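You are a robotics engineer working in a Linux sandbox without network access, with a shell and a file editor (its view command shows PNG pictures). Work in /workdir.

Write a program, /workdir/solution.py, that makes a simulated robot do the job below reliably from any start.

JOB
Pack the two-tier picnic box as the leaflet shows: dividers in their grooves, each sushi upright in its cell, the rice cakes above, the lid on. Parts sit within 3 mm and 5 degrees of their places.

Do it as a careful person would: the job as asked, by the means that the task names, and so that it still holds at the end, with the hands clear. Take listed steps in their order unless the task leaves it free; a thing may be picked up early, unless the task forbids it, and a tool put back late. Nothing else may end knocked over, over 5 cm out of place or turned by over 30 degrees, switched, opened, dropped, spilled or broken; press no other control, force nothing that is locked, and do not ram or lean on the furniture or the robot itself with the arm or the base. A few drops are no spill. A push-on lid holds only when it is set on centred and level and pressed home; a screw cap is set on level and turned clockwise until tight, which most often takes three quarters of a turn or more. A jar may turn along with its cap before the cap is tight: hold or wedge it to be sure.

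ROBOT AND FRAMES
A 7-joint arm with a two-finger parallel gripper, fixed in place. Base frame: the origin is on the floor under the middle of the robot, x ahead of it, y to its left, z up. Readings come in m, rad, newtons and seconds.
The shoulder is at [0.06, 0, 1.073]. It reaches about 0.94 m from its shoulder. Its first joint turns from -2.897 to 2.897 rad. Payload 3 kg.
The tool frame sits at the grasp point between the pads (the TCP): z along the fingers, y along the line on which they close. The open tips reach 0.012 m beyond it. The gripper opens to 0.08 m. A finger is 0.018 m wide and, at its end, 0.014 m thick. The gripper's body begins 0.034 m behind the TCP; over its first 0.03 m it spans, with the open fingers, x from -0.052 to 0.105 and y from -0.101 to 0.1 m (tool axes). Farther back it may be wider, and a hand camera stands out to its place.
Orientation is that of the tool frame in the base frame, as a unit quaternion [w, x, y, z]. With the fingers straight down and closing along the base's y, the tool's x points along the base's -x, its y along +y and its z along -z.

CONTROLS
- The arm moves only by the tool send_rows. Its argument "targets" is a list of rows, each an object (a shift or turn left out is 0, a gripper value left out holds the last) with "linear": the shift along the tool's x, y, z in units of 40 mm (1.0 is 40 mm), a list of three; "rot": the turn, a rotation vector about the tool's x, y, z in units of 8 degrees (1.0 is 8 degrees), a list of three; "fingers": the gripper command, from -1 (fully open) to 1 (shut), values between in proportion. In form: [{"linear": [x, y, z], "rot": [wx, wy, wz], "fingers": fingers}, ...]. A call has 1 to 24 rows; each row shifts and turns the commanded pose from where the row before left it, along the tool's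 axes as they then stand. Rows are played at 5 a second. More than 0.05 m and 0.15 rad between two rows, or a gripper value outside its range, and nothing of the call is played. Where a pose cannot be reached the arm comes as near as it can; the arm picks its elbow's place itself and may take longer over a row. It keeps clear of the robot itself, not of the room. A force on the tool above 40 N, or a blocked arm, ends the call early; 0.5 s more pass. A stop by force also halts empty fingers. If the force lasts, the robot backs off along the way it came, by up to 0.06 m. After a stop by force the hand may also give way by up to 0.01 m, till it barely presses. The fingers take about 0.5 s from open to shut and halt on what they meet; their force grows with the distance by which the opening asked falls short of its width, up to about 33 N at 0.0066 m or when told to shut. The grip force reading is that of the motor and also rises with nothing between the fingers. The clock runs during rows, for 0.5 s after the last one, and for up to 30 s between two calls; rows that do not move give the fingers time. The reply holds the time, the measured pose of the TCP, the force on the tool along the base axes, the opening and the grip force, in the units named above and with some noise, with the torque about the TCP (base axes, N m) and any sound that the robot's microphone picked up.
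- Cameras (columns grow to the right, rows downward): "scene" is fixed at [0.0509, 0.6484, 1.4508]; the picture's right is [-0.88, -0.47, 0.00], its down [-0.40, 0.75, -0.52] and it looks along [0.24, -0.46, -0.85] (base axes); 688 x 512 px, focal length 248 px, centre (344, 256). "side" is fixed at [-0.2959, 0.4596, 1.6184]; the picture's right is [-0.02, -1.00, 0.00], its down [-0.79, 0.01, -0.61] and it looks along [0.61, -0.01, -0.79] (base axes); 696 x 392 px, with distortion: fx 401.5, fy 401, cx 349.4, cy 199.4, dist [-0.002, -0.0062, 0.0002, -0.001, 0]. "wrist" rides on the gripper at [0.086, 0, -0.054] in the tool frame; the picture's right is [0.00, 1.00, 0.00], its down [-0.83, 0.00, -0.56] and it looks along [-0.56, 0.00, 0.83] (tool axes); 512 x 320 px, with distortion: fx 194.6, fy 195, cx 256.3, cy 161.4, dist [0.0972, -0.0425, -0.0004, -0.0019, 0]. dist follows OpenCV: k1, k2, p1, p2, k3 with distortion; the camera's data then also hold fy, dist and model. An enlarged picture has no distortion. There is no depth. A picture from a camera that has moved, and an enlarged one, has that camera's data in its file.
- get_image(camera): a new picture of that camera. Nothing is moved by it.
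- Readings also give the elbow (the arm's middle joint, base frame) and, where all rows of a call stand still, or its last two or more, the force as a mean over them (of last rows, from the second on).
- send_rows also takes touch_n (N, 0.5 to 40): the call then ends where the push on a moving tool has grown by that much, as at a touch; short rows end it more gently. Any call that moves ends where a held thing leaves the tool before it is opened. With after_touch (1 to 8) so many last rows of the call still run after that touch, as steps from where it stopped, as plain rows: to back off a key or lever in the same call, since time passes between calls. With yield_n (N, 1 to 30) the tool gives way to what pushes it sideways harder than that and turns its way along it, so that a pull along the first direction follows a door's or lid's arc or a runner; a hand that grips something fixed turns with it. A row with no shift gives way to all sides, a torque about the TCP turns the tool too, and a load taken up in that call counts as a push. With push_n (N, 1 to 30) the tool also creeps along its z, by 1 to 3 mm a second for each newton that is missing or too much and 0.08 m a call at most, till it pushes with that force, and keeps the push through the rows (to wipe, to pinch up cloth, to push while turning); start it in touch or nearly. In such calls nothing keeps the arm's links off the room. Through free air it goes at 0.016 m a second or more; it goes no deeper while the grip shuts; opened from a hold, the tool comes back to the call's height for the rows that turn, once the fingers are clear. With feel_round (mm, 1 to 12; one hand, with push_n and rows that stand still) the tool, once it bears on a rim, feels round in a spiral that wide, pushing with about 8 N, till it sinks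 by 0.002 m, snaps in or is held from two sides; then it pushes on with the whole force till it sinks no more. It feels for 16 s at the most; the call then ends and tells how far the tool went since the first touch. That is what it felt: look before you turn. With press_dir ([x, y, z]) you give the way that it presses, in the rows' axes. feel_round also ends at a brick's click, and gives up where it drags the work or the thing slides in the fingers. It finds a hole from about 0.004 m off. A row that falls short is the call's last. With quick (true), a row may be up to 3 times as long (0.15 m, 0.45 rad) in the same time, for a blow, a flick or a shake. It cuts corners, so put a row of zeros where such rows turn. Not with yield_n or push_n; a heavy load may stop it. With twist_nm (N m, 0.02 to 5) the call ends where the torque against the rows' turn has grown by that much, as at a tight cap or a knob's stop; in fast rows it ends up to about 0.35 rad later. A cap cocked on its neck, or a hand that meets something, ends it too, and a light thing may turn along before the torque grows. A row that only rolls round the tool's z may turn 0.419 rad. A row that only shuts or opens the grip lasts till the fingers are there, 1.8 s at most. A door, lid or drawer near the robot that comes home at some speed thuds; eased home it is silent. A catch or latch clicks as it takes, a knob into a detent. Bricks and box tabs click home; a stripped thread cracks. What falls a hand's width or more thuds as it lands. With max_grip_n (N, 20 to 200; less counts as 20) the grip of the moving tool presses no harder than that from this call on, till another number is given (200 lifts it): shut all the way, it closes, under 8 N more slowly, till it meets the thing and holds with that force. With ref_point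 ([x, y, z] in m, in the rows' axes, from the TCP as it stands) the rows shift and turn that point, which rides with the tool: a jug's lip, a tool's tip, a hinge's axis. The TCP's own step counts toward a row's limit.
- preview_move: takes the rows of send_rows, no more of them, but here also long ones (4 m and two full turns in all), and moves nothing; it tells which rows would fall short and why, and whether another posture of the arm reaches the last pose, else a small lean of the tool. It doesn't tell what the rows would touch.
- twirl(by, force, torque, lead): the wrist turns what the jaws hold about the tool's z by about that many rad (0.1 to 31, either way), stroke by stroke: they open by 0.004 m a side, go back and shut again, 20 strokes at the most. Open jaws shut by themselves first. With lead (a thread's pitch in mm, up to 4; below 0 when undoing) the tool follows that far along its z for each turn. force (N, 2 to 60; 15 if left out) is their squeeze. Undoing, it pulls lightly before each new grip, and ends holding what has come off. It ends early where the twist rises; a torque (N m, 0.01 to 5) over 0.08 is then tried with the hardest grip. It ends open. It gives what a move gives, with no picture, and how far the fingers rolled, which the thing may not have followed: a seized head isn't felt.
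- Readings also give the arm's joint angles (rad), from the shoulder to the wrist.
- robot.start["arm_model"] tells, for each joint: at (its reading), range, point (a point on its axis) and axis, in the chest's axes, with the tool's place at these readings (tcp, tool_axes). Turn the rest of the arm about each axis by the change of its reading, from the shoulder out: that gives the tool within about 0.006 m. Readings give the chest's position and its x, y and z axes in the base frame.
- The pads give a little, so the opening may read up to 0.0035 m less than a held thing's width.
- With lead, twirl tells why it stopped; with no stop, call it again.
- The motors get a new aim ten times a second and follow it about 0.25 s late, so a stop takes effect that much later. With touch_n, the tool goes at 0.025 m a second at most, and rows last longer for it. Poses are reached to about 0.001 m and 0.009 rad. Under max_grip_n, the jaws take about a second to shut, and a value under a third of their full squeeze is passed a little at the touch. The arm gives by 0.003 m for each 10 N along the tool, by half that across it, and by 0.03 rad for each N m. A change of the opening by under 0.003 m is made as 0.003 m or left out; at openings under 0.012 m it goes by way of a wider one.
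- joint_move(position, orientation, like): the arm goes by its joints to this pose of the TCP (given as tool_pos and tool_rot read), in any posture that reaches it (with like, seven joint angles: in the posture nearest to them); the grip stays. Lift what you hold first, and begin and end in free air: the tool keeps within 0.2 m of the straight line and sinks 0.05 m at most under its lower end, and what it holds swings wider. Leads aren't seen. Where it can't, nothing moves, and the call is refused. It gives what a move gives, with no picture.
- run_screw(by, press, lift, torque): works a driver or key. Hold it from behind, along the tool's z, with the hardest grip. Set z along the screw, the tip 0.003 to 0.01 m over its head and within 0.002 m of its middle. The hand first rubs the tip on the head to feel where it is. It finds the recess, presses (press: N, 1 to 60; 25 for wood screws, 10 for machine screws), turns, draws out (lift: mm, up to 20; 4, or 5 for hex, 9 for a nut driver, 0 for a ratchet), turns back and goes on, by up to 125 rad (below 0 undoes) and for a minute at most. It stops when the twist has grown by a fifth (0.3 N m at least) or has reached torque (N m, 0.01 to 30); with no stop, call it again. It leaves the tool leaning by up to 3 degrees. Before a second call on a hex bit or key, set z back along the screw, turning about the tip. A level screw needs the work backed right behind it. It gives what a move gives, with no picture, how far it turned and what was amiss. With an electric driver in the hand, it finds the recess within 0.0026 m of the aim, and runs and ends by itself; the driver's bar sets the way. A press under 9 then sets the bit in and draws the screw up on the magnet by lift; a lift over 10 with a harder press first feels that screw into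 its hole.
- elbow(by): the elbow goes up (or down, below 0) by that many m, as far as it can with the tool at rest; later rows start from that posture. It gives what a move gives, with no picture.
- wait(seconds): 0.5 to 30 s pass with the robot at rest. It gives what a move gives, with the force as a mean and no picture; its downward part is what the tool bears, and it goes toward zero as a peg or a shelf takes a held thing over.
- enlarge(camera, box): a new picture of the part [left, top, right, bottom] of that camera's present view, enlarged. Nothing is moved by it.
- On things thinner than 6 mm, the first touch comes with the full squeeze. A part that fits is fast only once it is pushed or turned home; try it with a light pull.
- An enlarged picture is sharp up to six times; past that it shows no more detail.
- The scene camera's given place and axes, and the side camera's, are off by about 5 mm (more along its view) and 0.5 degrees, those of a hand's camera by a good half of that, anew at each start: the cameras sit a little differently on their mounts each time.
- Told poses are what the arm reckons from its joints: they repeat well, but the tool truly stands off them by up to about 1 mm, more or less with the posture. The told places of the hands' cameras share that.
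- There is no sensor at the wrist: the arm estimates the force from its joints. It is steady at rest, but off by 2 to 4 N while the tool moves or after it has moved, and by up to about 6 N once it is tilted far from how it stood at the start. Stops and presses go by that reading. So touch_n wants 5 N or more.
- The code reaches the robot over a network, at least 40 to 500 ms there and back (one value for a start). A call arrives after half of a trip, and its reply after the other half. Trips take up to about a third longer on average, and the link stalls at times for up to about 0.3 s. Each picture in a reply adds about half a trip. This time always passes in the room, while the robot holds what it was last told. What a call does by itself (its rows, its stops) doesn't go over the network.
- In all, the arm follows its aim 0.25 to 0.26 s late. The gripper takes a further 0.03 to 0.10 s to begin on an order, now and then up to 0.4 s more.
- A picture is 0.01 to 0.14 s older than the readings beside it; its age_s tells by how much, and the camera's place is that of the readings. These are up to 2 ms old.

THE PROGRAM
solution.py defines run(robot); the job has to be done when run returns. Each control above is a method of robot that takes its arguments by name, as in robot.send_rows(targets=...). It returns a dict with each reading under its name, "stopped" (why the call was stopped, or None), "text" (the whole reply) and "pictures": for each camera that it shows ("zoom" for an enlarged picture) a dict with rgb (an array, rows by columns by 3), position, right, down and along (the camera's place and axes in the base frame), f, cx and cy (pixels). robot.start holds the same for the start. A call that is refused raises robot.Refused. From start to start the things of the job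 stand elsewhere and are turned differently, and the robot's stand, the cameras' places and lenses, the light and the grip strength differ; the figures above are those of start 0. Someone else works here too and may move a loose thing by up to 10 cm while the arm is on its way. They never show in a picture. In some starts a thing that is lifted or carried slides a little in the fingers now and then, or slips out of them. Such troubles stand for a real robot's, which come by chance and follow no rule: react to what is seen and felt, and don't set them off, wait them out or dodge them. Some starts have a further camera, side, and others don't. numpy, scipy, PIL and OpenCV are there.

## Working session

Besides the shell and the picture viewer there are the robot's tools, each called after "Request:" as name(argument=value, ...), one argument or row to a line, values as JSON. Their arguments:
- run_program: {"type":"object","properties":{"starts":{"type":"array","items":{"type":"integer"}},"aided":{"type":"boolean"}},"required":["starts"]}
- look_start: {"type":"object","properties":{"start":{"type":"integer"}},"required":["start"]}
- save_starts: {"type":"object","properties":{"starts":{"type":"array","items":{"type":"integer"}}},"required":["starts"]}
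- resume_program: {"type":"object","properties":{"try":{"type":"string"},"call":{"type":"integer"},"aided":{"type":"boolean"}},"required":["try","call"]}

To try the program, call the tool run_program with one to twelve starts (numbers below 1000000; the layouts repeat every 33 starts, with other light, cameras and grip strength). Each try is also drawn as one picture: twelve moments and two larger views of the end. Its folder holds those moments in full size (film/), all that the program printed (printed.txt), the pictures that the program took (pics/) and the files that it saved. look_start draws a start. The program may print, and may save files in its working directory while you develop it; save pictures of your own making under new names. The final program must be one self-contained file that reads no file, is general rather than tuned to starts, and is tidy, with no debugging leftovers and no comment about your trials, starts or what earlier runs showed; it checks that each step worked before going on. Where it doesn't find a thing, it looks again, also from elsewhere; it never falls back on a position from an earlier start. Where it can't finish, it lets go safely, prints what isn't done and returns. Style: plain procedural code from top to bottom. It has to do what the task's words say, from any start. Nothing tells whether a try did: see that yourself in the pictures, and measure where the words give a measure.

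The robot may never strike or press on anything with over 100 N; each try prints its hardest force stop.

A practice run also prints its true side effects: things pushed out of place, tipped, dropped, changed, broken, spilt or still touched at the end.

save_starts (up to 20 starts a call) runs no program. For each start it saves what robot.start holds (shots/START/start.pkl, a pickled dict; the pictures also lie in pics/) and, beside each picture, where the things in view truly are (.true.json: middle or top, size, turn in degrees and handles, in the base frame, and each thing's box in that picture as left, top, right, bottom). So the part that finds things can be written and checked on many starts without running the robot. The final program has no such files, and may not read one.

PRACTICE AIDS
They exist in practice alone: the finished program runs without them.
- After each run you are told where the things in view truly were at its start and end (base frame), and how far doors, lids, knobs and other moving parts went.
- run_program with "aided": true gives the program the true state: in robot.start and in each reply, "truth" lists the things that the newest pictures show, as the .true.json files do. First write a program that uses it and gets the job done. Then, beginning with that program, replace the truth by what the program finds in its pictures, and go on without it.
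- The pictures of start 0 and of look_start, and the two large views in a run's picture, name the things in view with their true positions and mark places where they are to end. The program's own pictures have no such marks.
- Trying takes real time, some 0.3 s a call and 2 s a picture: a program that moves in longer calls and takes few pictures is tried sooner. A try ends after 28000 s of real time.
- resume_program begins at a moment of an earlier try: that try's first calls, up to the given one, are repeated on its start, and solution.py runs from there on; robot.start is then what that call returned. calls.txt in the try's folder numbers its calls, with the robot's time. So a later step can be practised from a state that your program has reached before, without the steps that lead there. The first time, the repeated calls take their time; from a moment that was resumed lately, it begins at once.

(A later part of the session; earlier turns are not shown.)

```bash
cd /workdir; cat dev/p1.py dev/p5.py
```

```text
"""Packs the two-tier picnic box in the order of its leaflet, guided by the wrist camera."""
from dataclasses import dataclass
from itertools import combinations, product
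from types import SimpleNamespace

import cv2
import numpy as np
from scipy.ndimage import binary_closing, gaussian_filter, gaussian_filter1d, label, map_coordinates, minimum_filter1d
from scipy.signal import find_peaks
from scipy.spatial.transform import Rotation

MM = 0.001
DEG = np.pi / 180
UP = np.array([0.0, 0.0, 1.0])

# The arm and the hand.
DOWN = np.diag([-1.0, 1.0, -1.0])
WRIST_BACK, WRIST_ASIDE, WRIST_RADIUS = 0.207, 0.088, 0.068
WRIST_NEAR, WRIST_FAR = 0.225, 0.711
TWIST_MIN, TWIST_MAX = -102 * DEG, 192 * DEG
FULL_OPENING = 0.08

# What is known of the robot and the table at present.
now = SimpleNamespace()


class Trouble(Exception):
    """A step has not worked."""


class Stuck(Exception):
    """The job cannot be finished."""


# ---------------------------------------------------------------- geometry

def turn(vector):
    return Rotation.from_rotvec(vector).as_matrix()


def turn_vector(matrix):
    return Rotation.from_matrix(matrix).as_rotvec()


def spin(angle):
    c, s = np.cos(angle), np.sin(angle)
    return np.array([[c, -s, 0.0], [s, c, 0.0], [0.0, 0.0, 1.0]])


def unit(vector):
    return vector / np.maximum(np.linalg.norm(vector, axis=-1, keepdims=True), 1e-12)


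def length(vector):
    return float(np.linalg.norm(vector))


def bearing(vector):
    return float(np.arctan2(vector[1], vector[0]))


def wrap(angle, period=2 * np.pi):
    return (angle + period / 2) % period - period / 2


def angle_between(a, b):
    return float(np.arctan2(length(np.cross(a, b)), np.dot(a, b)))


def shortest_turn(a, b):
    """The turn vector that takes the direction a to the direction b."""
    return unit(np.cross(a, b) + [1e-12, 0, 0]) * angle_between(a, b)


def pose(position, rotation):
    matrix = np.eye(4)
    matrix[:3, :3], matrix[:3, 3] = rotation, position
    return matrix


def apply(matrix, points):
    return np.asarray(points, float) @ matrix[:3, :3].T + matrix[:3, 3]


def inverse(matrix):
    return pose(-matrix[:3, :3].T @ matrix[:3, 3], matrix[:3, :3].T)


def raised(matrix, height):
    return pose(matrix[:3, 3] + height * UP, matrix[:3, :3])


def nudged(matrix, change):
    """A pose shifted and turned along its own axes by six numbers."""
    return matrix @ pose(change[:3], turn(change[3:6]))


def hand(heading, lean=0.0):
    """Fingers down, the camera looking toward heading; a lean points the fingers that way too."""
    return spin(heading) @ DOWN @ turn([0.0, -lean, 0.0])


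# ---------------------------------------------------------------- moving the arm

def keep(reply):
    """Note the readings of a reply and return why its call was stopped, if it was."""
    w, x, y, z = reply['tool_rot']
    now.tool = pose(reply['tool_pos'], Rotation.from_quat([x, y, z, w]).as_matrix())
    now.opening, now.squeeze = reply['opening'], reply['gripper_force']
    now.force, now.joints = np.array(reply['ft_force']), np.array(reply['joint angles'])
    return reply['stopped']


def hand_boxes(opening):
    """The hand as boxes (low and high corner), mirrored in the tool's y; the first four are a finger."""
    gap = opening / 2 / MM
    return np.array([
        [[-9, gap, -6], [9, gap + 14, 12]],
        [[-10.5, gap, -13], [10.5, gap + 17.5, -6]],
        [[-10.5, gap, -18], [10.5, gap + 21, -13]],
        [[-10.5, gap, -34], [10.5, gap + 24.5, -18]],
        [[-32, -102, -105], [32, 102, -34]],
        [[-53, -18, -100], [0, 18, -48]],
        [[0, -17, -80], [106, 17, -35]],
        [[-50, -50, -270], [50, 50, -100]]]) * MM


def wrist_state(tools):
    """For tool poses: the wrist's distance from the shoulder, the hand's twist, and the wrist's place."""
    x, z = tools[..., :3, 0], tools[..., :3, 2]
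    out = tools[..., :3, 3] - WRIST_BACK * z - now.shoulder
    aside = unit(out - z * np.sum(out * z, -1, keepdims=True))
    twist = np.arctan2(np.sum(np.cross(aside, x) * z, -1), -np.sum(aside * x, -1))
    middle = (TWIST_MIN + TWIST_MAX) / 2
    wrist = out - WRIST_ASIDE * aside
    return np.linalg.norm(wrist, axis=-1), middle + wrap(twist - middle), now.shoulder + wrist


def within_reach(tool):
    """The pose, moved toward or away from the robot as far as the arm needs."""
    tool = tool.copy()
    for _ in range(4):
        distance = wrist_state(tool)[0]
        excess = distance - np.clip(distance, WRIST_NEAR, WRIST_FAR)
        tool[:2, 3] -= 1.05 * excess * unit((tool[:3, 3] - now.shoulder)[:2])
    return tool


def line(start, end, step=0.045):
    """Poses from start to end, a row apart; the hand turns the way that its last joint allows."""
    tilts, headings = [], []
    for tool in (start, end):
        tilts.append(shortest_turn(-UP, tool[:3, 2]))
        heading = bearing(-turn(-tilts[-1]) @ tool[:3, 0])
        nearly = bearing(tool[:3, 3] - now.shoulder) + wrist_state(tool)[1]
        headings.append(nearly + wrap(heading - nearly))
    swing = abs(headings[1] - headings[0]) + length(tilts[1] - tilts[0])
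    count = max(1, int(np.ceil(max(length(end[:3, 3] - start[:3, 3]) / step, swing / 0.14))))
    shares = np.arange(1, count + 1) / count
    if count > 1:
        shares = np.r_[0.4 / count, 0.4 / count + shares * (1 - 0.8 / count), 1.0]
    return [pose(start[:3, 3] + s * (end[:3, 3] - start[:3, 3]),
                 turn(tilts[0] + s * (tilts[1] - tilts[0]))
                 @ hand(headings[0] + s * (headings[1] - headings[0]))) for s in shares]


def finger_command(opening):
    return float(np.clip(1 - 2 * opening / FULL_OPENING, -1, 1))


def follow(tools, opening=None, **options):
    """Send the tool through these poses. Returns why it stopped early, or None."""
    rows, last = [], now.tool
    for tool in tools:
        change = inverse(last) @ tool
        shift, swing = change[:3, 3], turn_vector(change[:3, :3])
        parts = max(1, int(np.ceil(max(length(shift) / 0.049, length(swing) / 0.148))))
        for done in range(parts):
            along = turn(-swing * done / parts) @ shift / parts
            rows.append({'linear': (along / 0.04).tolist(), 'rot': (swing / parts / (8 * DEG)).tolist()})
        last = tool
    if opening is not None:
        rows[0]['fingers'] = finger_command(opening)
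    for first in range(0, len(rows), 24):
        stopped = keep(now.robot.send_rows(targets=rows[first:first + 24], **options))
        if stopped:
            return stopped
    return None


def miss(tool):
    """How far the tool is from a pose, in m and in rad."""
    change = inverse(now.tool) @ tool
    return length(change[:3, 3]), length(turn_vector(change[:3, :3]))


def settle(tool, near=0.5 * MM, square=0.5 * DEG, tries=3):
    """Correct what the joints' friction leaves of a move."""
    for _ in range(tries):
        distance, angle = miss(tool)
        if distance < near and angle < square:
            break
        stopped = follow(line(now.tool, tool, 0.02))
        if stopped:
            return stopped
    return None


def set_opening(opening):
    return keep(now.robot.send_rows(targets=[{'fingers': finger_command(opening)}]))


# ---------------------------------------------------------------- what stands where, and the room between

@dataclass(eq=False)
class Thing:
    kind: str
    place: np.ndarray
    host: object = None     # the tier in or on which it has been set
    home: object = None     # where it last stood on the table or the rack
    astray: bool = False    # it has fallen, or is not where it was
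    checked: bool = False   # it has been seen to sit right in the box


def ring_points(half, height, spacing):
    return np.vstack([points for points, _, _ in rectangle(half, height, None, spacing)])


def sheet_points(half, height, spacing):
    x, y = np.meshgrid(*(np.linspace(-size, size, round(2 * size / spacing) + 1) for size in half))
    return np.c_[x.ravel(), y.ravel(), np.full(x.size, height)]


def surface_points(kind):
    """Points on those parts of a thing that the hand could run into."""
    if kind in FOOD:
        return BODIES[FOOD[kind][2]]
    if kind in DIVIDER_LENGTH:
        return np.vstack([ring_points([DIVIDER_LENGTH[kind] / 2, DIVIDER_THICKNESS / 2], height, spacing)
                          for height, spacing in ((DIVIDER_HEIGHT, 1.5 * MM), (12 * MM, 4 * MM), (0, 20 * MM))])
    if kind == 'lid':
        return np.vstack([sheet_points(TIER_HALF, LID_TOP, 7 * MM), sheet_points(HANDLE_HALF, HANDLE_TOP, 3 * MM),
                          ring_points(TIER_HALF, LID_TOP, 2 * MM), ring_points(TIER_HALF, 0, 20 * MM)])
    ribs = [(0, TIER_INNER_HALF[1] - 3 * MM)] if kind == 'upper' else [
        (SHORT_GROOVE, TIER_INNER_HALF[1] - 3 * MM), (TIER_INNER_HALF[0] - 3 * MM, LONG_GROOVE)]
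    return np.vstack([ring_points(TIER_INNER_HALF, TIER_HEIGHT, MM), ring_points(TIER_HALF, TIER_HEIGHT, 2 * MM),
                      ring_points(TIER_INNER_HALF, 32 * MM, 4 * MM), sheet_points(TIER_INNER_HALF, TIER_FLOOR, 12 * MM)]
                     + [ring_points(TIER_HALF, height * MM, 5 * MM) for height in (0, 17, 34)]
                     + [sheet_points([4 * MM, 4 * MM], RIB_TOP, 4 * MM) + [x * a, y * b, 0]
                        for (x, y), a, b in product(ribs, (1, -1), (1, -1))])


SURFACES = {kind: surface_points(kind) for kind in [*FOOD, *DIVIDER_LENGTH, 'lid', 'lower', 'upper']}


def things(*kinds):
    return [thing for thing in now.things if thing.kind in kinds]


def loose(*kinds):
    return [thing for thing in things(*kinds) if thing.host is None and thing is not now.held]


def base(thing):
    return thing if thing.host is None else base(thing.host)


def stack(thing):
    """A thing and all that moves with it."""
    return [other for other in now.things if base(other) is base(thing)]


def relocate(thing, place):
    change = place @ np.linalg.inv(thing.place)
    for other in stack(thing):
        other.place = change @ other.place


def extent(kind, margin=0.0):
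    return np.array([SURFACES[kind].min(0) - margin, SURFACES[kind].max(0) + margin])


def centre(thing):
    return apply(thing.place, extent(thing.kind).mean(0))


def tilt(place):
    return angle_between(place[:3, 2], UP)


def carried():
    """The pose of the held thing."""
    return now.tool @ inverse(now.grip)


def obstacles(*but):
    return np.vstack([now.leaflet, now.rails] + [apply(thing.place, SURFACES[thing.kind]) for thing in now.things
                                                 if thing not in but and base(thing) is not now.held])


def around(points, centre, close=0.07, far=0.26):
    """All the points close to a place, and some of those farther off."""
    distance = np.linalg.norm(points[:, :2] - centre[:2], axis=1)
    return np.vstack([points[distance < close], points[(distance >= close) & (distance < far)][::3]])


def box_distance(boxes, points):
    """The least distance of some points from some boxes; below zero where a point lies inside one."""
    gaps = [np.maximum(boxes[:, :1, axis] - along, along - boxes[:, 1:, axis]) for axis, along in enumerate(points.T.copy())]
    deepest = np.maximum(np.maximum(gaps[0], gaps[1]), gaps[2]).min(initial=1)
    return float(deepest if deepest <= 0 else np.sqrt(sum(np.maximum(gap, 0) ** 2 for gap in gaps).min(initial=1)))


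def lowest(tool, boxes):
    """The height of the lowest corner of some of the hand's boxes."""
    slope = tool[2, :3] * [1, -np.sign(tool[2, 1]), 1]
    return tool[2, 3] + np.minimum(boxes[:, 0] * slope, boxes[:, 1] * slope).sum(1).min()


def clearance(tool, opening, points, floor=None, load=None):
    """The least distance of the hand, the wrist and a load from the points and from a level floor."""
    floor = now.table if floor is None else floor
    boxes, local, wrist = hand_boxes(opening), apply(inverse(tool), points), wrist_state(tool)[2]
    local[:, 1] = np.abs(local[:, 1])
    room = min(box_distance(boxes, local[local[:, 2] < 0.04]), lowest(tool, boxes) - floor,
               min(np.linalg.norm(points - wrist, axis=1).min(initial=1), wrist[2] - floor) - WRIST_RADIUS)
    if load is not None:
        place, box = tool @ inverse(now.grip), extent(load.kind)
        room = min(room, box_distance(box[None], apply(inverse(place), points)),
                   apply(place, corners(*box))[:, 2].min() - floor)
    return room


def strain(tools, spare=5 * MM):
    """How awkward tool poses are for the arm; infinite beyond its reach."""
    distance, twist, _ = wrist_state(tools)
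    lean = np.arccos(np.clip(-tools[..., 2, 2], -1, 1))
    end_stop = np.minimum(twist - TWIST_MIN, TWIST_MAX - twist)
    cost = ((lean / (30 * DEG)) ** 2 + np.maximum(0, 1 - (WRIST_FAR - distance) / 0.03) ** 2
            + np.maximum(0, 1 - end_stop / (20 * DEG)) + 0.08 * np.abs(twist - wrist_state(now.tool)[1]))
    possible = (distance > WRIST_NEAR) & (distance < WRIST_FAR - spare) & (end_stop > spare * 10) & (lean < 56 * DEG)
    return np.where(possible, cost, np.inf)


def best_tool(tools, extra, opening, points, ample, least, bound=np.inf, spare=5 * MM):
    """The easiest of these tool poses that leaves room for the hand, as (cost, index)."""
    costs, best = strain(tools, spare) + extra, (bound, None)
    for index in np.argsort(costs):
        if costs[index] >= best[0]:
            break
        room = clearance(tools[index], opening, points)
        cost = costs[index] + 3 * max(0, (ample - room) / (ample - least)) ** 2
        if room >= least and cost < best[0]:
            best = cost, index
    return best if best[1] is not None else (np.inf, None)


# ---------------------------------------------------------------- travelling and looking

def lifted(tool, height, pull=0.0):
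    """The pose at another height, drawn toward the robot by pull."""
    toward = unit((now.shoulder - tool[:3, 3]) * [1, 1, 0])
    return within_reach(pose(tool[:3, 3] + (height - tool[2, 3]) * UP + pull * toward, tool[:3, :3]))


def route(goal, opening):
    """Stations of the lowest way up, across and down that keeps clear of everything."""
    points, start = obstacles(), now.tool

    def free(a, b, margin, floor=None):
        return all(clearance(tool, opening, around(points, tool[:3, 3], far=0.32), floor, now.held) > margin
                   for tool in map(within_reach, line(a, b, 0.015)))

    ends = [min(clearance(tool, opening, points, None, now.held), 8 * MM) - 1.5 * MM for tool in (start, goal)]
    far = length((goal - start)[:2, 3]) > 0.03
    for rise, pull in product((0, 0.015, 0.03, 0.05, 0.08, 0.12, 0.17, 0.24), (0, 0.1)):
        height = max(start[2, 3], goal[2, 3]) + rise
        over = [lifted(start, height), lifted(start, height, pull), lifted(goal, height, pull), lifted(goal, height)]
        if (all(free(a, b, 12 * MM, now.table + 0.045 * far) for a, b in zip(over, over[1:]))
                and free(start, over[0], ends[0]) and free(over[3], goal, ends[1])):
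            return [start, *over, goal]
    raise Trouble('there is no free way for the hand')


def unwind():
    """High over the table, bring the arm back to its plain posture with the elbow up."""
    heading = bearing(now.tool[:3, 3] - now.shoulder)
    high = pose([*(now.shoulder + 0.45 * spin(heading)[:, 0])[:2], now.table + 0.42], hand(heading))
    follow(line(now.tool, lifted(now.tool, high[2, 3])) + line(lifted(now.tool, high[2, 3]), high))
    keep(now.robot.joint_move(position=high[:3, 3].tolist(), like=[heading, -0.3, 0, 2.2, 0, 1.0, 0],
                              orientation=np.roll(Rotation.from_matrix(high[:3, :3]).as_quat(), 1).tolist()))


def travel(goal, opening=None):
    """Go to a pose in free air. A stop on the way is a reason to check what is held."""
    for _ in range(4):
        if abs(now.joints[2]) > 0.8:
            keep(now.robot.elbow(by=0.2))
        if abs(now.joints[2]) > 1.4:
            unwind()
        stations = route(goal, max(now.opening, opening or 0))
        step = 0.028 if now.held is not None else 0.045
        path = [within_reach(tool) for a, b in zip(stations, stations[1:])
                if np.abs(a - b).max() > MM for tool in line(a, b, step)]
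        stopped = follow(path + [within_reach(goal)], opening)
        distance, angle = miss(within_reach(goal))
        if stopped and now.held is not None:
            check_grip()
        if not stopped and distance < 6 * MM and angle < 3 * DEG:
            return
    raise Trouble('the arm does not get to its pose')


def viewpoint(point, distance, slant=32 * DEG, headings=None, earlier=(), but=()):
    """A tool pose from which the camera sees a point well, and from another side than the earlier pictures."""
    options, points = [], around(obstacles(*but), point, far=0.4)
    headings = np.arange(0, 360, 15) * DEG if headings is None else headings
    for heading, farther in product(headings, (1, 1.3, 1.7)):
        way = np.sin(slant) * spin(heading)[:, 0] - np.cos(slant) * UP
        tool = within_reach(pose(point - farther * distance * way - hand(heading) @ now.mount[:3, 3], hand(heading)))
        eye = tool @ now.mount
        sight = unit(point - eye[:3, 3])
        stray = angle_between(sight, way)
        alike = sum(max(0, 1 - angle_between(sight, point - camera(other)[:3, 3]) / (65 * DEG)) for other in earlier)
        if stray < 24 * DEG:
            cost = strain(lifted(tool, tool[2, 3], 0.03), 0) + 2 * stray + farther + 4 * alike
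            options.append((cost, tool, sight))
    best, whole = (np.inf, None), around(obstacles(), point, far=0.4)
    for cost, tool, sight in sorted(options, key=lambda option: option[0]):
        if cost < best[0] and clearance(tool, FULL_OPENING, whole, None, now.held) > 15 * MM:
            ahead = (point - points) @ sight
            aside = np.linalg.norm(np.cross(points - point, sight), axis=1)[ahead > 8 * MM]
            cost += 3 * max(0, 1 - aside.min(initial=1) / (18 * MM))
            best = min(best, (cost, tool), key=lambda option: option[0])
    if best[1] is None:
        raise Trouble('the camera cannot get a view')
    return best[1]


def hull(kind, margin):
    """Points whose convex outline takes in a thing of this kind."""
    if kind in FOOD:
        return FOOD_MIDDLE + (SURFACES[kind] - FOOD_MIDDLE) * (1 + margin / (15 * MM))
    return corners(*extent(kind, margin))


def look(thing=None, margin=10 * MM):
    """A picture past what is held; with a thing, enlarged to where it is thought to be."""
    picture = take(None if thing is None else apply(thing.place, hull(thing.kind, margin)))
    if now.held is not None:
        cover(picture, apply(carried(), hull(now.held.kind, 3 * MM)), picture.open_view, 0)
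    return picture
```

```bash
cd /workdir; cat dev/p6.py dev/p6b.py
```

```text
# ---------------------------------------------------------------- finding things

STOCK = {'lower': 1, 'upper': 1, 'lid': 1, 'tuna': 2, 'salmon': 2, 'egg': 2, 'cucumber': 2, 'plum': 1,
         'pink': 2, 'green': 2}
TIERS, BOX = ('lower', 'upper'), ('lower', 'upper', 'lid')
FLAT = np.array([20 * MM, 20 * MM, 0, 0, 0, 10 * DEG])
FREE = np.array([20 * MM] * 3 + [10 * DEG] * 3)
COARSE, FINE = np.array([20, 12, 6, 3, 1.5]) * MM, np.array([6, 3, 1.5, 1]) * MM
OVERVIEW_HEIGHT = 0.31


def model(kind):
    if kind in FOOD:
        return food_model(kind)
    if kind in DIVIDER_LENGTH:
        return divider_model(kind)
    return lid_edges if kind == 'lid' else tier_edges


def facing(place, way):
    """Of the two poses that a half turn makes alike, the one whose y axis points more this way."""
    return place if place[:3, 1] @ way >= 0 else place @ pose([0, 0, 0], spin(np.pi))


def over_box(point):
    """Whether a point lies within the outline of a tier or the lid."""
    return any(np.all(np.abs(apply(inverse(part.place), point)[:2]) < TIER_HALF) for part in things(*BOX))


def notice_box(picture):
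    """Note the tiers and the lid in a wide picture: new ones, and those that have been moved."""
    for kinds, places in ((TIERS, spot_tiers(picture)), (('lid',), spot_lids(picture, now.table))):
        for place in places:
            known = [thing for thing in things(*kinds) if thing is not now.held]
            nearest = min(known, key=lambda thing: length((thing.place - place)[:3, 3]), default=None)
            distance = np.inf if nearest is None else length((nearest.place - place)[:3, 3])
            if distance > 0.13 and len(things(*kinds)) < len(kinds):
                now.things.append(Thing(kinds[-1], place, home=place))
            elif distance > 15 * MM and nearest is not None:
                place[2, 3] = nearest.place[2, 3]
                place, share = fit([picture], model(nearest.kind), place, FLAT, COARSE)
                if share > 0.7:
                    relocate(nearest, facing(place, nearest.place[:3, 1]))


def notice_food(picture):
    """Note the food in a wide picture: new pieces, and those that have been moved."""
    eye, shown = camera(picture)[:3, 3], []
    for kind, middle, _ in spot_food(picture):
        sight = unit(middle - eye)
        same = [thing for thing in things(kind) if length(np.cross(centre(thing) + 0.01 * UP - eye, sight)) < 24 * MM]
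        if not same and not over_box(middle) and (loose(kind) or len(things(kind)) < STOCK[kind]):
            same = [Thing(kind, pose([*middle[:2], now.table], np.eye(3)))]
            now.things += same
        for thing in set(same) & set(loose(kind)) if length(middle - eye) < 0.25 else ():
            thing.place = pose(thing.place[:3, 3] + (middle - centre(thing)) * [1, 1, 0], thing.place[:3, :3])
        shown += same
    for kind in FOOD:
        missed = [thing for thing in loose(kind) if thing not in shown and in_view(picture, [centre(thing)])[0]]
        missed.sort(key=lambda thing: length(centre(thing) - eye))
        for thing in missed[:max(0, len(things(kind)) - STOCK[kind])]:
            now.things.remove(thing)


def notice(picture):
    notice_box(picture)
    notice_food(picture)


def overviews():
    """Tool poses high over the table, on arcs round the robot."""
    for radius, way in ((0.53, 1), (0.36, -1), (0.66, 1)):
        for offset in np.array([-56, -28, 0, 28, 56]) * way * DEG:
            heading = now.table_bearing + offset
            position = now.shoulder + radius * spin(heading)[:, 0]
            yield within_reach(pose([*position[:2], now.table + OVERVIEW_HEIGHT], hand(heading)))


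def look_round(found):
    """Look over the table till found() holds."""
    for tool in overviews():
        if found():
            return
        travel(tool, None if now.held else FULL_OPENING)
        now.views.append(look())
        notice(now.views[-1])


def across(divider, spread=(0,)):
    """Headings from which a divider is seen from its long sides."""
    return bearing(divider.place[:3, 0]) + np.add.outer([90, -90], spread).ravel() * DEG


def views_of(thing, distance, count=2, slant=32 * DEG, headings=None, margin=14 * MM):
    """Enlarged pictures of a thing from different sides."""
    pictures = []
    for _ in range(count):
        travel(viewpoint(centre(thing), distance, slant, headings, pictures, stack(thing)), FULL_OPENING)
        pictures.append(look(thing, margin))
    return pictures


def begin(robot):
    """Find where the table is, from the tiers in the first pictures."""
    now.robot = robot
    keep(robot.start)
    now.shoulder = np.array(robot.start['chest position']) + robot.start['arm_model']['point'][0]
    now.correction, now.things = np.eye(4), []
    now.leaflet = now.rails = np.zeros((0, 3))
    raws = robot.start['pictures']
    now.gains = balance([raws['wrist']])
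    now.lens = develop(raws['wrist'], now.gains, True)
    now.mount = inverse(now.tool) @ now.lens.told
    tiers = [place for name, raw in raws.items() for place in spot_tiers(develop(raw, balance([raw]), name == 'wrist'))]
    for heading in np.array([0, 30, 60, 90, 60, 30, 0, -30, -60, -90]) * DEG:
        if not tiers:
            position = now.shoulder + 0.45 * spin(heading)[:, 0]
            follow(line(now.tool, pose([*position[:2], robot.start['tool_pos'][2]], hand(heading))))
            tiers = spot_tiers(take())
    if not tiers:
        raise Stuck('no tier is to be seen')
    middle = np.median([place[:3, 3] for place in tiers], 0)
    now.table, now.table_bearing = middle[2], bearing(middle - now.shoulder)


def calibrate(tier):
    """Fit the camera's seat on the hand to views of a tier and of the finger pads."""
    pads = take(apply(now.tool, corners(*np.array([[-12, -56, -9], [12, 56, 14]]) * MM)))
    pads.open_view[:] = 1
    pictures = views_of(tier, 0.25, 4)
    place, share = fit(pictures, tier_edges, tier.place, LEVEL, np.r_[COARSE, MM], [pads])
    if share < 0.6:
        now.correction = np.eye(4)
        raise Trouble('the views of a tier do not agree')
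    tier.place = place
    return pictures


def survey():
    """Find everything on the table, and tell the tiers apart."""
    now.things, now.views, now.rack = [], [], None
    travel(list(overviews())[2], FULL_OPENING)
    now.gains = balance([now.robot.get_image(camera='wrist')['pictures']['wrist']])
    look_round(lambda: len(now.views) >= 5 and len(things(*TIERS)) == 2 and spot_leaflet(now.views) is not None)
    if len(things(*TIERS)) < 2:
        raise Trouble('a tier is missing')
    leaflet = spot_leaflet(now.views)
    now.leaflet = now.leaflet if leaflet is None else leaflet
    near, far = sorted(things(*TIERS), key=lambda tier: length(centre(tier) - now.shoulder))
    pictures = {near: calibrate(near), far: views_of(far, 0.25)}
    far.place, share = fit(pictures[far], tier_edges, far.place, LEVEL, COARSE)
    if share < 0.6:
        raise Trouble('the views of a tier do not agree')
    lower = max(pictures, key=lambda tier: np.mean([grooves(picture, tier.place) for picture in pictures[tier]]))
    lower.kind, lower.place = 'lower', facing(lower.place, centre(lower) - now.shoulder)
    now.table, now.things = min(near.place[2, 3], far.place[2, 3]), [near, far]
    for picture in now.views:
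        notice(picture)
    look_round(lambda: all(len(things(kind)) >= count for kind, count in STOCK.items()))
    find_dividers()
    now.outline = np.array([centre(thing) for thing in now.things])


def find_dividers():
    """Look at the rack for its dividers."""
    if now.rack is None:
        racks = [rack for rack in map(spot_rack, now.views) if rack]
        if not racks:
            raise Trouble('the rack is not to be seen')
        now.rack = max(racks, key=lambda rack: rack[0])[1]
    for _ in range(3):
        before, headings = now.rack, bearing(now.rack[:3, 1]) + np.array([0, np.pi])
        travel(viewpoint(before[:3, 3] + 20 * MM * UP, 0.26, 28 * DEG, headings, but=things(*DIVIDER_LENGTH)))
        now.rack = (spot_rack(look()) or (0, before))[1]
        if length((now.rack - before)[:3, 3]) < 20 * MM:
            break
    picture = take(apply(now.rack, slab([0.11, 0.1], 0, 25 * MM)))
    missed, offsets = loose(*DIVIDER_LENGTH), []
    for kind, place in spot_dividers(picture, now.rack):
        kind = 'plain' if kind == 'short' and notches(picture, place, kind) < 0.4 else kind
        known = min((thing for thing in missed if thing.kind == kind), default=None,
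                    key=lambda thing: length((thing.place - place)[:3, 3]))
        if not over_box(place[:3, 3]):
            offsets.append(apply(inverse(now.rack), place[:3, 3]))
            if known is None:
                now.things.append(Thing(kind, place, home=place))
            else:
                known.place = known.home = place
                missed.remove(known)
    for thing in missed:
        thing.astray = True
    if len(offsets) > 2:
        rail = sheet_points([9 * MM, np.ptp(offsets, 0)[1] / 2 + 16 * MM], 12 * MM, 4 * MM) + np.mean(offsets, 0)
        now.rails = apply(now.rack, np.vstack([rail + [side * 56 * MM, 0, 0] for side in (1, -1)]))


def search(picture, thing):
    """Look for a rigid thing all round its last place. Returns whether it is there."""
    others = [other for other in things(*TIERS) if other not in stack(thing)]
    rim, tries = ring_points(TIER_HALF, extent(thing.kind)[1, 2], 10 * MM), []
    for x, y, angle in product(*[np.arange(-105, 106, 35) * MM] * 2, np.array([0, -20, 20]) * DEG):
        place, share = fit([picture], model(thing.kind), nudged(thing.place, [x, y, 0, 0, 0, angle]), FLAT, COARSE[:4])
        if share > 0.6 and all(length((other.place - place)[:2, 3]) > 0.1 for other in others):
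            tries.append((share * in_view(picture, apply(place, rim)).mean(), place))
    merit, place = max(tries, key=lambda result: result[0], default=(0, None))
    if merit > 0.3:
        relocate(thing, facing(place, thing.place[:3, 1]))
    return merit > 0.3


def examine(thing):
    """Measure a thing where it is thought to stand. Returns the pictures."""
    kind = thing.kind
    if kind in FOOD:
        travel(viewpoint(centre(thing), 0.16, but=[thing]), FULL_OPENING)
        notice(look())
        pictures = thing in now.things and measure(thing)
        if pictures:
            return pictures
    else:
        pictures = views_of(thing, 0.2, 1, 18 * DEG, across(thing), 10 * MM) if kind in DIVIDER_LENGTH else views_of(thing, 0.25)
        place, share = fit(pictures, model(kind), thing.place, FLAT, FINE)
        if share > 0.45:
            relocate(thing, place)
            return pictures
    if kind in DIVIDER_LENGTH:
        find_dividers()
    elif kind in FOOD and len(things(kind)) > STOCK[kind] and thing in now.things:
        now.things.remove(thing)
    elif kind in FOOD or not search(look(), thing):
        thing.astray = True
    raise Trouble(f'the {kind} piece is not where it was')


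def rim_in_sight(tier, tool):
    """How many of a tier's four walls the camera would see well past the held thing."""
    view = SimpleNamespace(**{**vars(now.lens), 'told': tool @ now.mount, 'open_view': np.ones_like(now.lens.open_view)})
    mask_fingers(view, tool)
    if now.held is not None:
        cover(view, apply(tool @ inverse(now.grip), hull(now.held.kind, 5 * MM)), view.open_view, 0)
    return sum(min(in_view(view, apply(tier.place, points)).sum() / 14, 1) for points, _, _ in tier_edges(None))


def refit(tier, pictures):
    """Correct a tier's pose from close pictures. Returns whether the tier is about where it was."""
    place, share = fit(pictures, tier_edges, tier.place, [5 * MM, 5 * MM, 0.1 * MM, 0, 0, 3 * DEG], FINE)
    if share > 0.55:
        relocate(tier, place)
    return share > 0.55


def unmoved(tier):
    """Whether what the camera sees of a tier from here is about where it is thought to be."""
    place, share = fit([look()], tier_edges, tier.place, [5 * MM, 5 * MM, MM, 0, 0, 2 * DEG], FINE)
    return share > 0.55 and length((place - tier.place)[:3, 3]) < 4 * MM


def track(tier, tool):
    """Measure a tier from this pose, or from one near it that shows more of its rim."""
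    shifts = np.array(list(product(*[np.arange(-120, 121, 30) * MM] * 2, (0, 0.04, 0.08, 0.13, 0.18))))
    shifts = shifts[np.argsort(np.linalg.norm(shifts, axis=1))]
    for _ in range(3):
        points, best = around(obstacles(), tool[:3, 3], far=0.45), (np.inf, tool)
        for shift in shifts:
            if length(shift) - 4 * 0.2 > best[0]:
                break
            moved = within_reach(pose(tool[:3, 3] + shift, tool[:3, :3]))
            cost = length((moved - tool)[:3, 3]) - 0.2 * rim_in_sight(tier, moved)
            if cost < best[0] and clearance(moved, now.opening, points, None, now.held) > 5 * MM:
                best = cost, moved
        travel(best[1])
        if refit(tier, [look(tier)]):
            return
        old = tier.place
        if not search(look(), tier):
            look_round(lambda: tier.place is not old)
        tool = within_reach(tier.place @ inverse(old) @ tool)
    tier.astray = True
    raise Trouble(f'the {tier.kind} tier is not where it was')


def colour_share(colour, points):
    """How much of this colour the wide pictures show at points, where most of them agree."""
    seen = [np.where(in_view(view, points), sample(likeness(view, colour), project(view, points)[0]), np.nan)
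            for view in now.views]
    return float(np.ma.median(np.ma.masked_invalid(seen), axis=0).filled(0).mean())


def free_spot(near):
    """A place on the bare table, within easy reach and away from everything."""
    outline = cv2.convexHull(np.vstack([now.outline, *map(centre, now.things)])[:, :2].astype(np.float32))
    points, options = obstacles()[::3, :2], []
    for x, y in product(np.arange(-0.75, 0.75, 0.02), repeat=2):
        spot = np.array([*(now.shoulder[:2] + [x, y]), now.table])
        if 0.42 < np.hypot(x, y) < 0.72 and cv2.pointPolygonTest(outline, tuple(spot[:2]), True) > -0.02:
            disc = spot + np.vstack([circle(radius * MM, 0, count=12)[0] for radius in (12, 24, 36)])
            if colour_share('white', disc) > 0.93:
                room = min(np.linalg.norm(points - spot[:2], axis=1).min(), 0.11)
                options.append((length(spot - near) - 6 * room + abs(np.hypot(x, y) - 0.6), spot))
    if not options:
        raise Trouble('there is no free place on the table')
    return min(options, key=lambda option: option[0])[1]


# ---------------------------------------------------------------- finding what has gone astray

LID_MARKS = [slab(HANDLE_HALF, LID_TOP, HANDLE_TOP)] + [
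    (circle(radius, LID_TOP / MM)[0] + side * np.array([x, y, 0])) * MM
    for (x, y, radius), side in product(((-61, 47, 24), (-25, 56, 14), (-70, 6, 14)), (1, -1))]


def food_patches(kind):
    colour, (_, radius, shape) = tint(kind, True), FOOD[kind]
    profile, waist = SHAPES[shape]
    ring = np.array([(0, 0), *profile, (profile[-1][0], 0)]) * MM
    walked = np.r_[0, np.cumsum(np.linalg.norm(np.diff(ring, axis=0), axis=1))]
    stops = np.column_stack([np.interp(np.linspace(0, walked[-1], 23), walked, axis) for axis in ring.T])
    for row, (low, high) in enumerate(zip(stops, stops[1:])):
        (z, r), (dz, dr) = (low + high) / 2, high - low
        if shape == 'roll':
            shade = 'black' if z < (waist - 0.2) * MM or r > ROLL_RICE else 'rice' if r > radius else colour
        else:
            shade = colour if z > waist * MM or shape == 'cake' and z < 0.2 * MM else 'rice'
        count = int(3 + 0.8 * r / MM)
        for way in circle(1.0, 0.0, count=count)[0] @ spin(row):
            yield r * way + z * UP, (dz * way - dr * UP) * 2 * np.pi * r / count, shade


def box_patches(box, counts, top, sides, weight=1):
    size = (box[-1] - box[0]) / counts
    for cell, axis, side in product(product(*map(range, counts)), range(3), (0, 1)):
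        if cell[axis] == side * (counts[axis] - 1):
            point, normal = box[0] + (np.array(cell) + 0.5) * size, np.zeros(3)
            point[axis], normal[axis] = box[-side][axis], weight * (2 * side - 1) * size.prod() / size[axis]
            yield point, normal, top if normal[2] > 0 else sides


def skin(kind):
    """Patches of a thing's surface about its middle: their places, outward normals times area, and colours."""
    if kind in FOOD:
        patches = food_patches(kind)
    elif kind in DIVIDER_LENGTH:
        patches = box_patches(corners(*extent(kind)), (18, 1, 5), 'gold', 'gold')
    elif kind == 'lid':
        patches = [*box_patches(slab(TIER_HALF, 3 * MM, LID_TOP), (10, 9, 1), 'black', 'black'),
                   *box_patches(LID_MARKS[0], (6, 2, 2), 'red', 'red', 8)]
    else:
        patches = box_patches(slab(TIER_RED_HALF, 0, TIER_RED_TOP), (9, 8, 2), 'red', 'black')
    points, normals, shades = map(np.array, zip(*patches))
    return points - extent(kind).mean(0), 4 * normals / np.linalg.norm(normals, axis=1).sum(), shades


def unexplained(picture, thing, colour=None):
    """A mask of the picture without the other things that could hide this one, or show this colour of it."""
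    mask = np.ones_like(picture.open_view)
    for other in sorted(now.things, key=lambda other: other.place[2, 3]):
        if other is thing or other.astray:
            continue
        cover(picture, apply(other.place, hull(other.kind, 1.5 * MM)), mask, 0)
        if other.kind in TIERS and colour != 'red':
            cover(picture, apply(other.place, slab(TIER_INNER_HALF, TIER_HEIGHT, TIER_HEIGHT)), mask, 1)
        if other.kind == 'lid' and colour != 'black':
            cover(picture, apply(other.place, hull('lid', 2 * MM)), mask, 1)
            for mark in LID_MARKS if colour in ('gold', 'egg') else LID_MARKS[:1]:
                cover(picture, apply(other.place, mark), mask, 0)
    if len(now.leaflet) and colour:
        cover(picture, now.leaflet[now.leaflet[:, 2] > now.table + 0.025], mask, 0)
    return mask & picture.open_view


def evidence(picture, thing, colour, size):
    """A map of how much each pixel speaks for or against a patch of a thing that has this colour."""
    match = likeness(picture, colour)
    worth = np.full_like(match, {'rice': 0.1, 'black': 0.6}.get(colour, 1.0))
    for other in things(*BOX) if colour == 'rice' else []:
        cover(picture, apply(other.place, hull(other.kind, -3 * MM)), worth, 0.8)
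    rarity = 1 - gaussian_filter(match, size, truncate=2)
    return (match * (0.3 + worth * rarity) - 0.3) * unexplained(picture, thing, colour)


def locate(thing, pictures, point, reach):
    """The pose, within reach of a point, in which a thing best accounts for the colours in the pictures."""
    points, normals, shades = skin(thing.kind)
    colours, layer = np.unique(shades, return_inverse=True)
    chance, maps, seeds = np.random.default_rng(0), [], []
    for picture in pictures:
        size = (0.12 if thing.kind in BOX else 0.022) * picture.focal[0] / length(point - camera(picture)[:3, 3])
        layers = np.stack([evidence(picture, thing, colour, size) for colour in colours])
        maps.append(np.pad(layers, ((0, 0), (1, 1), (1, 1))))
        weights = np.maximum(layers.max(0), 0).ravel().astype(float) ** 2 + 1e-6
        rows, columns = np.divmod(chance.choice(weights.size, 20000, p=weights / weights.sum()), picture.size[0])
        seeds.append(onto_level(picture, np.c_[columns, rows], now.table + 0.12 * chance.random((20000, 1)) ** 2))

    def merits(middles, turns):
        total = 0
        for picture, layers in zip(pictures, maps):
            spots = project(picture, middles[:, None] + points @ turns.transpose(0, 2, 1))[0]
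            columns, rows = np.clip(spots + 1.5, 0, picture.size + 1).astype(int).transpose(2, 0, 1)
            sight = camera(picture)[:3, 3] - middles
            nearness = np.clip((camera(picture)[2, 3] - point[2]) / sight[:, 2:], 0, 1.6) ** 2
            sight = nearness * unit(np.einsum('nij,ni->nj', turns, sight))
            total = total + np.sum(layers[layer, rows, columns] * np.maximum(sight @ normals.T, 0), 1) / len(pictures)
        bottom, support = middles[:, 2] + (turns[:, 2] @ points.T).min(1), now.table + 12 * MM
        for other in set(things(*BOX)) - {thing}:
            over = np.all(np.abs(apply(inverse(other.place), middles)[:, :2]) < TIER_HALF, 1)
            support = np.maximum(support, over * (other.place[2, 3] + extent(other.kind)[1, 2]))
        unsupported = np.abs(bottom - np.clip(bottom, now.table - MM, support))
        return total - 40 * unsupported - (np.linalg.norm((middles - point)[:, :2], axis=1) > reach)

    seeds = np.vstack(seeds)
    seeds = seeds[np.linalg.norm((seeds - point)[:, :2], axis=1) < reach]
    middles = chance.permutation(np.vstack([seeds, [point]]))[:6000]
    ranges = [1, 0.5, 1] if thing.kind in FOOD else [1, 0.1, 0.2] if thing.kind in BOX else [1, 0.06, 1]
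    turns = Rotation.from_euler('ZYX', chance.uniform(-np.pi, np.pi, (len(middles), 3)) * ranges).as_matrix()
    nimble = 1.5 / np.maximum(np.linalg.norm(np.abs(points).max(0) * (1 - np.eye(3)), axis=1), 0.018)
    for step in np.geomspace(7, 0.4, 14) * MM:
        kept = int(10 + 30 * step / MM)
        best = np.resize(np.argsort(-merits(middles, turns))[:kept], 900)
        steps = step * (np.arange(900) > kept)[:, None] * chance.random((900, 1)) ** 0.5
        middles = middles[best] + steps * chance.normal(size=(900, 3))
        turns = turns[best] @ turn(steps * nimble * chance.normal(size=(900, 3)))
    return pose(middles[0] - turns[0] @ extent(thing.kind).mean(0), turns[0]), merits(middles[:1], turns[:1])[0]


def turned_about_middle(kind, place, vector):
    middle = extent(kind).mean(0)
    return place @ pose(middle - turn(vector) @ middle, turn(vector))


def fit_freely(thing, pictures):
    """The pose of a rigid thing near its supposed one, however it lies, and how well it matches."""
    kind, thin = thing.kind, thing.kind in DIVIDER_LENGTH

    def best(starts):
        return max((fit(pictures, model(kind), start, 2 * FREE, np.r_[COARSE[thin:], MM]) for start in starts),
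                   key=lambda result: result[1])

    tilts = product((0, 35, -35, 90), [0]) if thin else product((0, 15, -15), repeat=2)
    starts = thing.place, locate(thing, pictures, centre(thing), 0.05)[0]
    place, share = best(turned_about_middle(kind, start, np.array([*angles, 0]) * DEG) for start, angles in product(starts, tilts))
    if thin:
        place, share = best(nudged(place, [along * MM, 0, 0, 0, 0, 0]) for along in (0, -15, 15, -30, 30))
        twins = [place, turned_about_middle(kind, place, [np.pi, 0, 0])]
        place = min(twins, key=tilt) if kind == 'plain' else max(
            twins, key=lambda twin: sum(notches(picture, twin, kind) for picture in pictures))
    return place, share


def measure(thing):
    """Measure a thing from two sides, however it lies. Returns the pictures, or None if it is not there."""
    kind, boxed = thing.kind, over_box(centre(thing))
    if kind in DIVIDER_LENGTH:
        pictures = views_of(thing, 0.2, 3, 26 * DEG, across(thing, (0, -20, 20)), 25 * MM)
    else:
        pictures = views_of(thing, 0.16 if kind in FOOD else 0.27, slant=(22 if boxed else 32) * DEG)
    if kind in FOOD:
        for picture in pictures if boxed else []:
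            picture.open_view = unexplained(picture, thing)
        place, merit = fit_food(kind, pictures, centre(thing), boxed)
    else:
        place, merit = fit_freely(thing, pictures)
    if merit < 0.55:
        return None
    relocate(thing, place if kind in FOOD else facing(place, thing.place[:3, 1]))
    return pictures


def seek(thing):
    """Find a thing, near its last place first and then all over the table. Returns the close pictures."""
    last = centre(thing)
    spots = [np.r_[(now.shoulder + 0.55 * spin(now.table_bearing + offset * DEG)[:, 0])[:2], now.table]
             for offset in (-45, -15, 15, 45)]
    near, far = [(last, 0.16)], [(spot, 0.3) for spot in sorted(spots, key=lambda spot: length(spot - last))]
    for areas, slant, least in ((near, 22, 0.06), (near, 48, 0.02), (far, 22, 0.08), (far, 45, 0.03), (near, 10, 0.02)):
        for point, reach in areas:
            pictures = []
            for _ in range(3):
                travel(viewpoint(point, 0.1 + reach * 0.8, slant * DEG, earlier=pictures, but=stack(thing)), FULL_OPENING)
                pictures.append(look())
            for _ in range(3):
                place, merit = locate(thing, pictures, point, reach)
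                if merit < least:
                    break
                relocate(thing, place if thing.kind in FOOD else facing(place, thing.place[:3, 1]))
                close = measure(thing)
                if close:
                    return close
                for picture in pictures:
                    cover(picture, apply(place, hull(thing.kind, 4 * MM)), picture.open_view, 0)
    raise Stuck(f'the {thing.kind} piece is not to be found')
```

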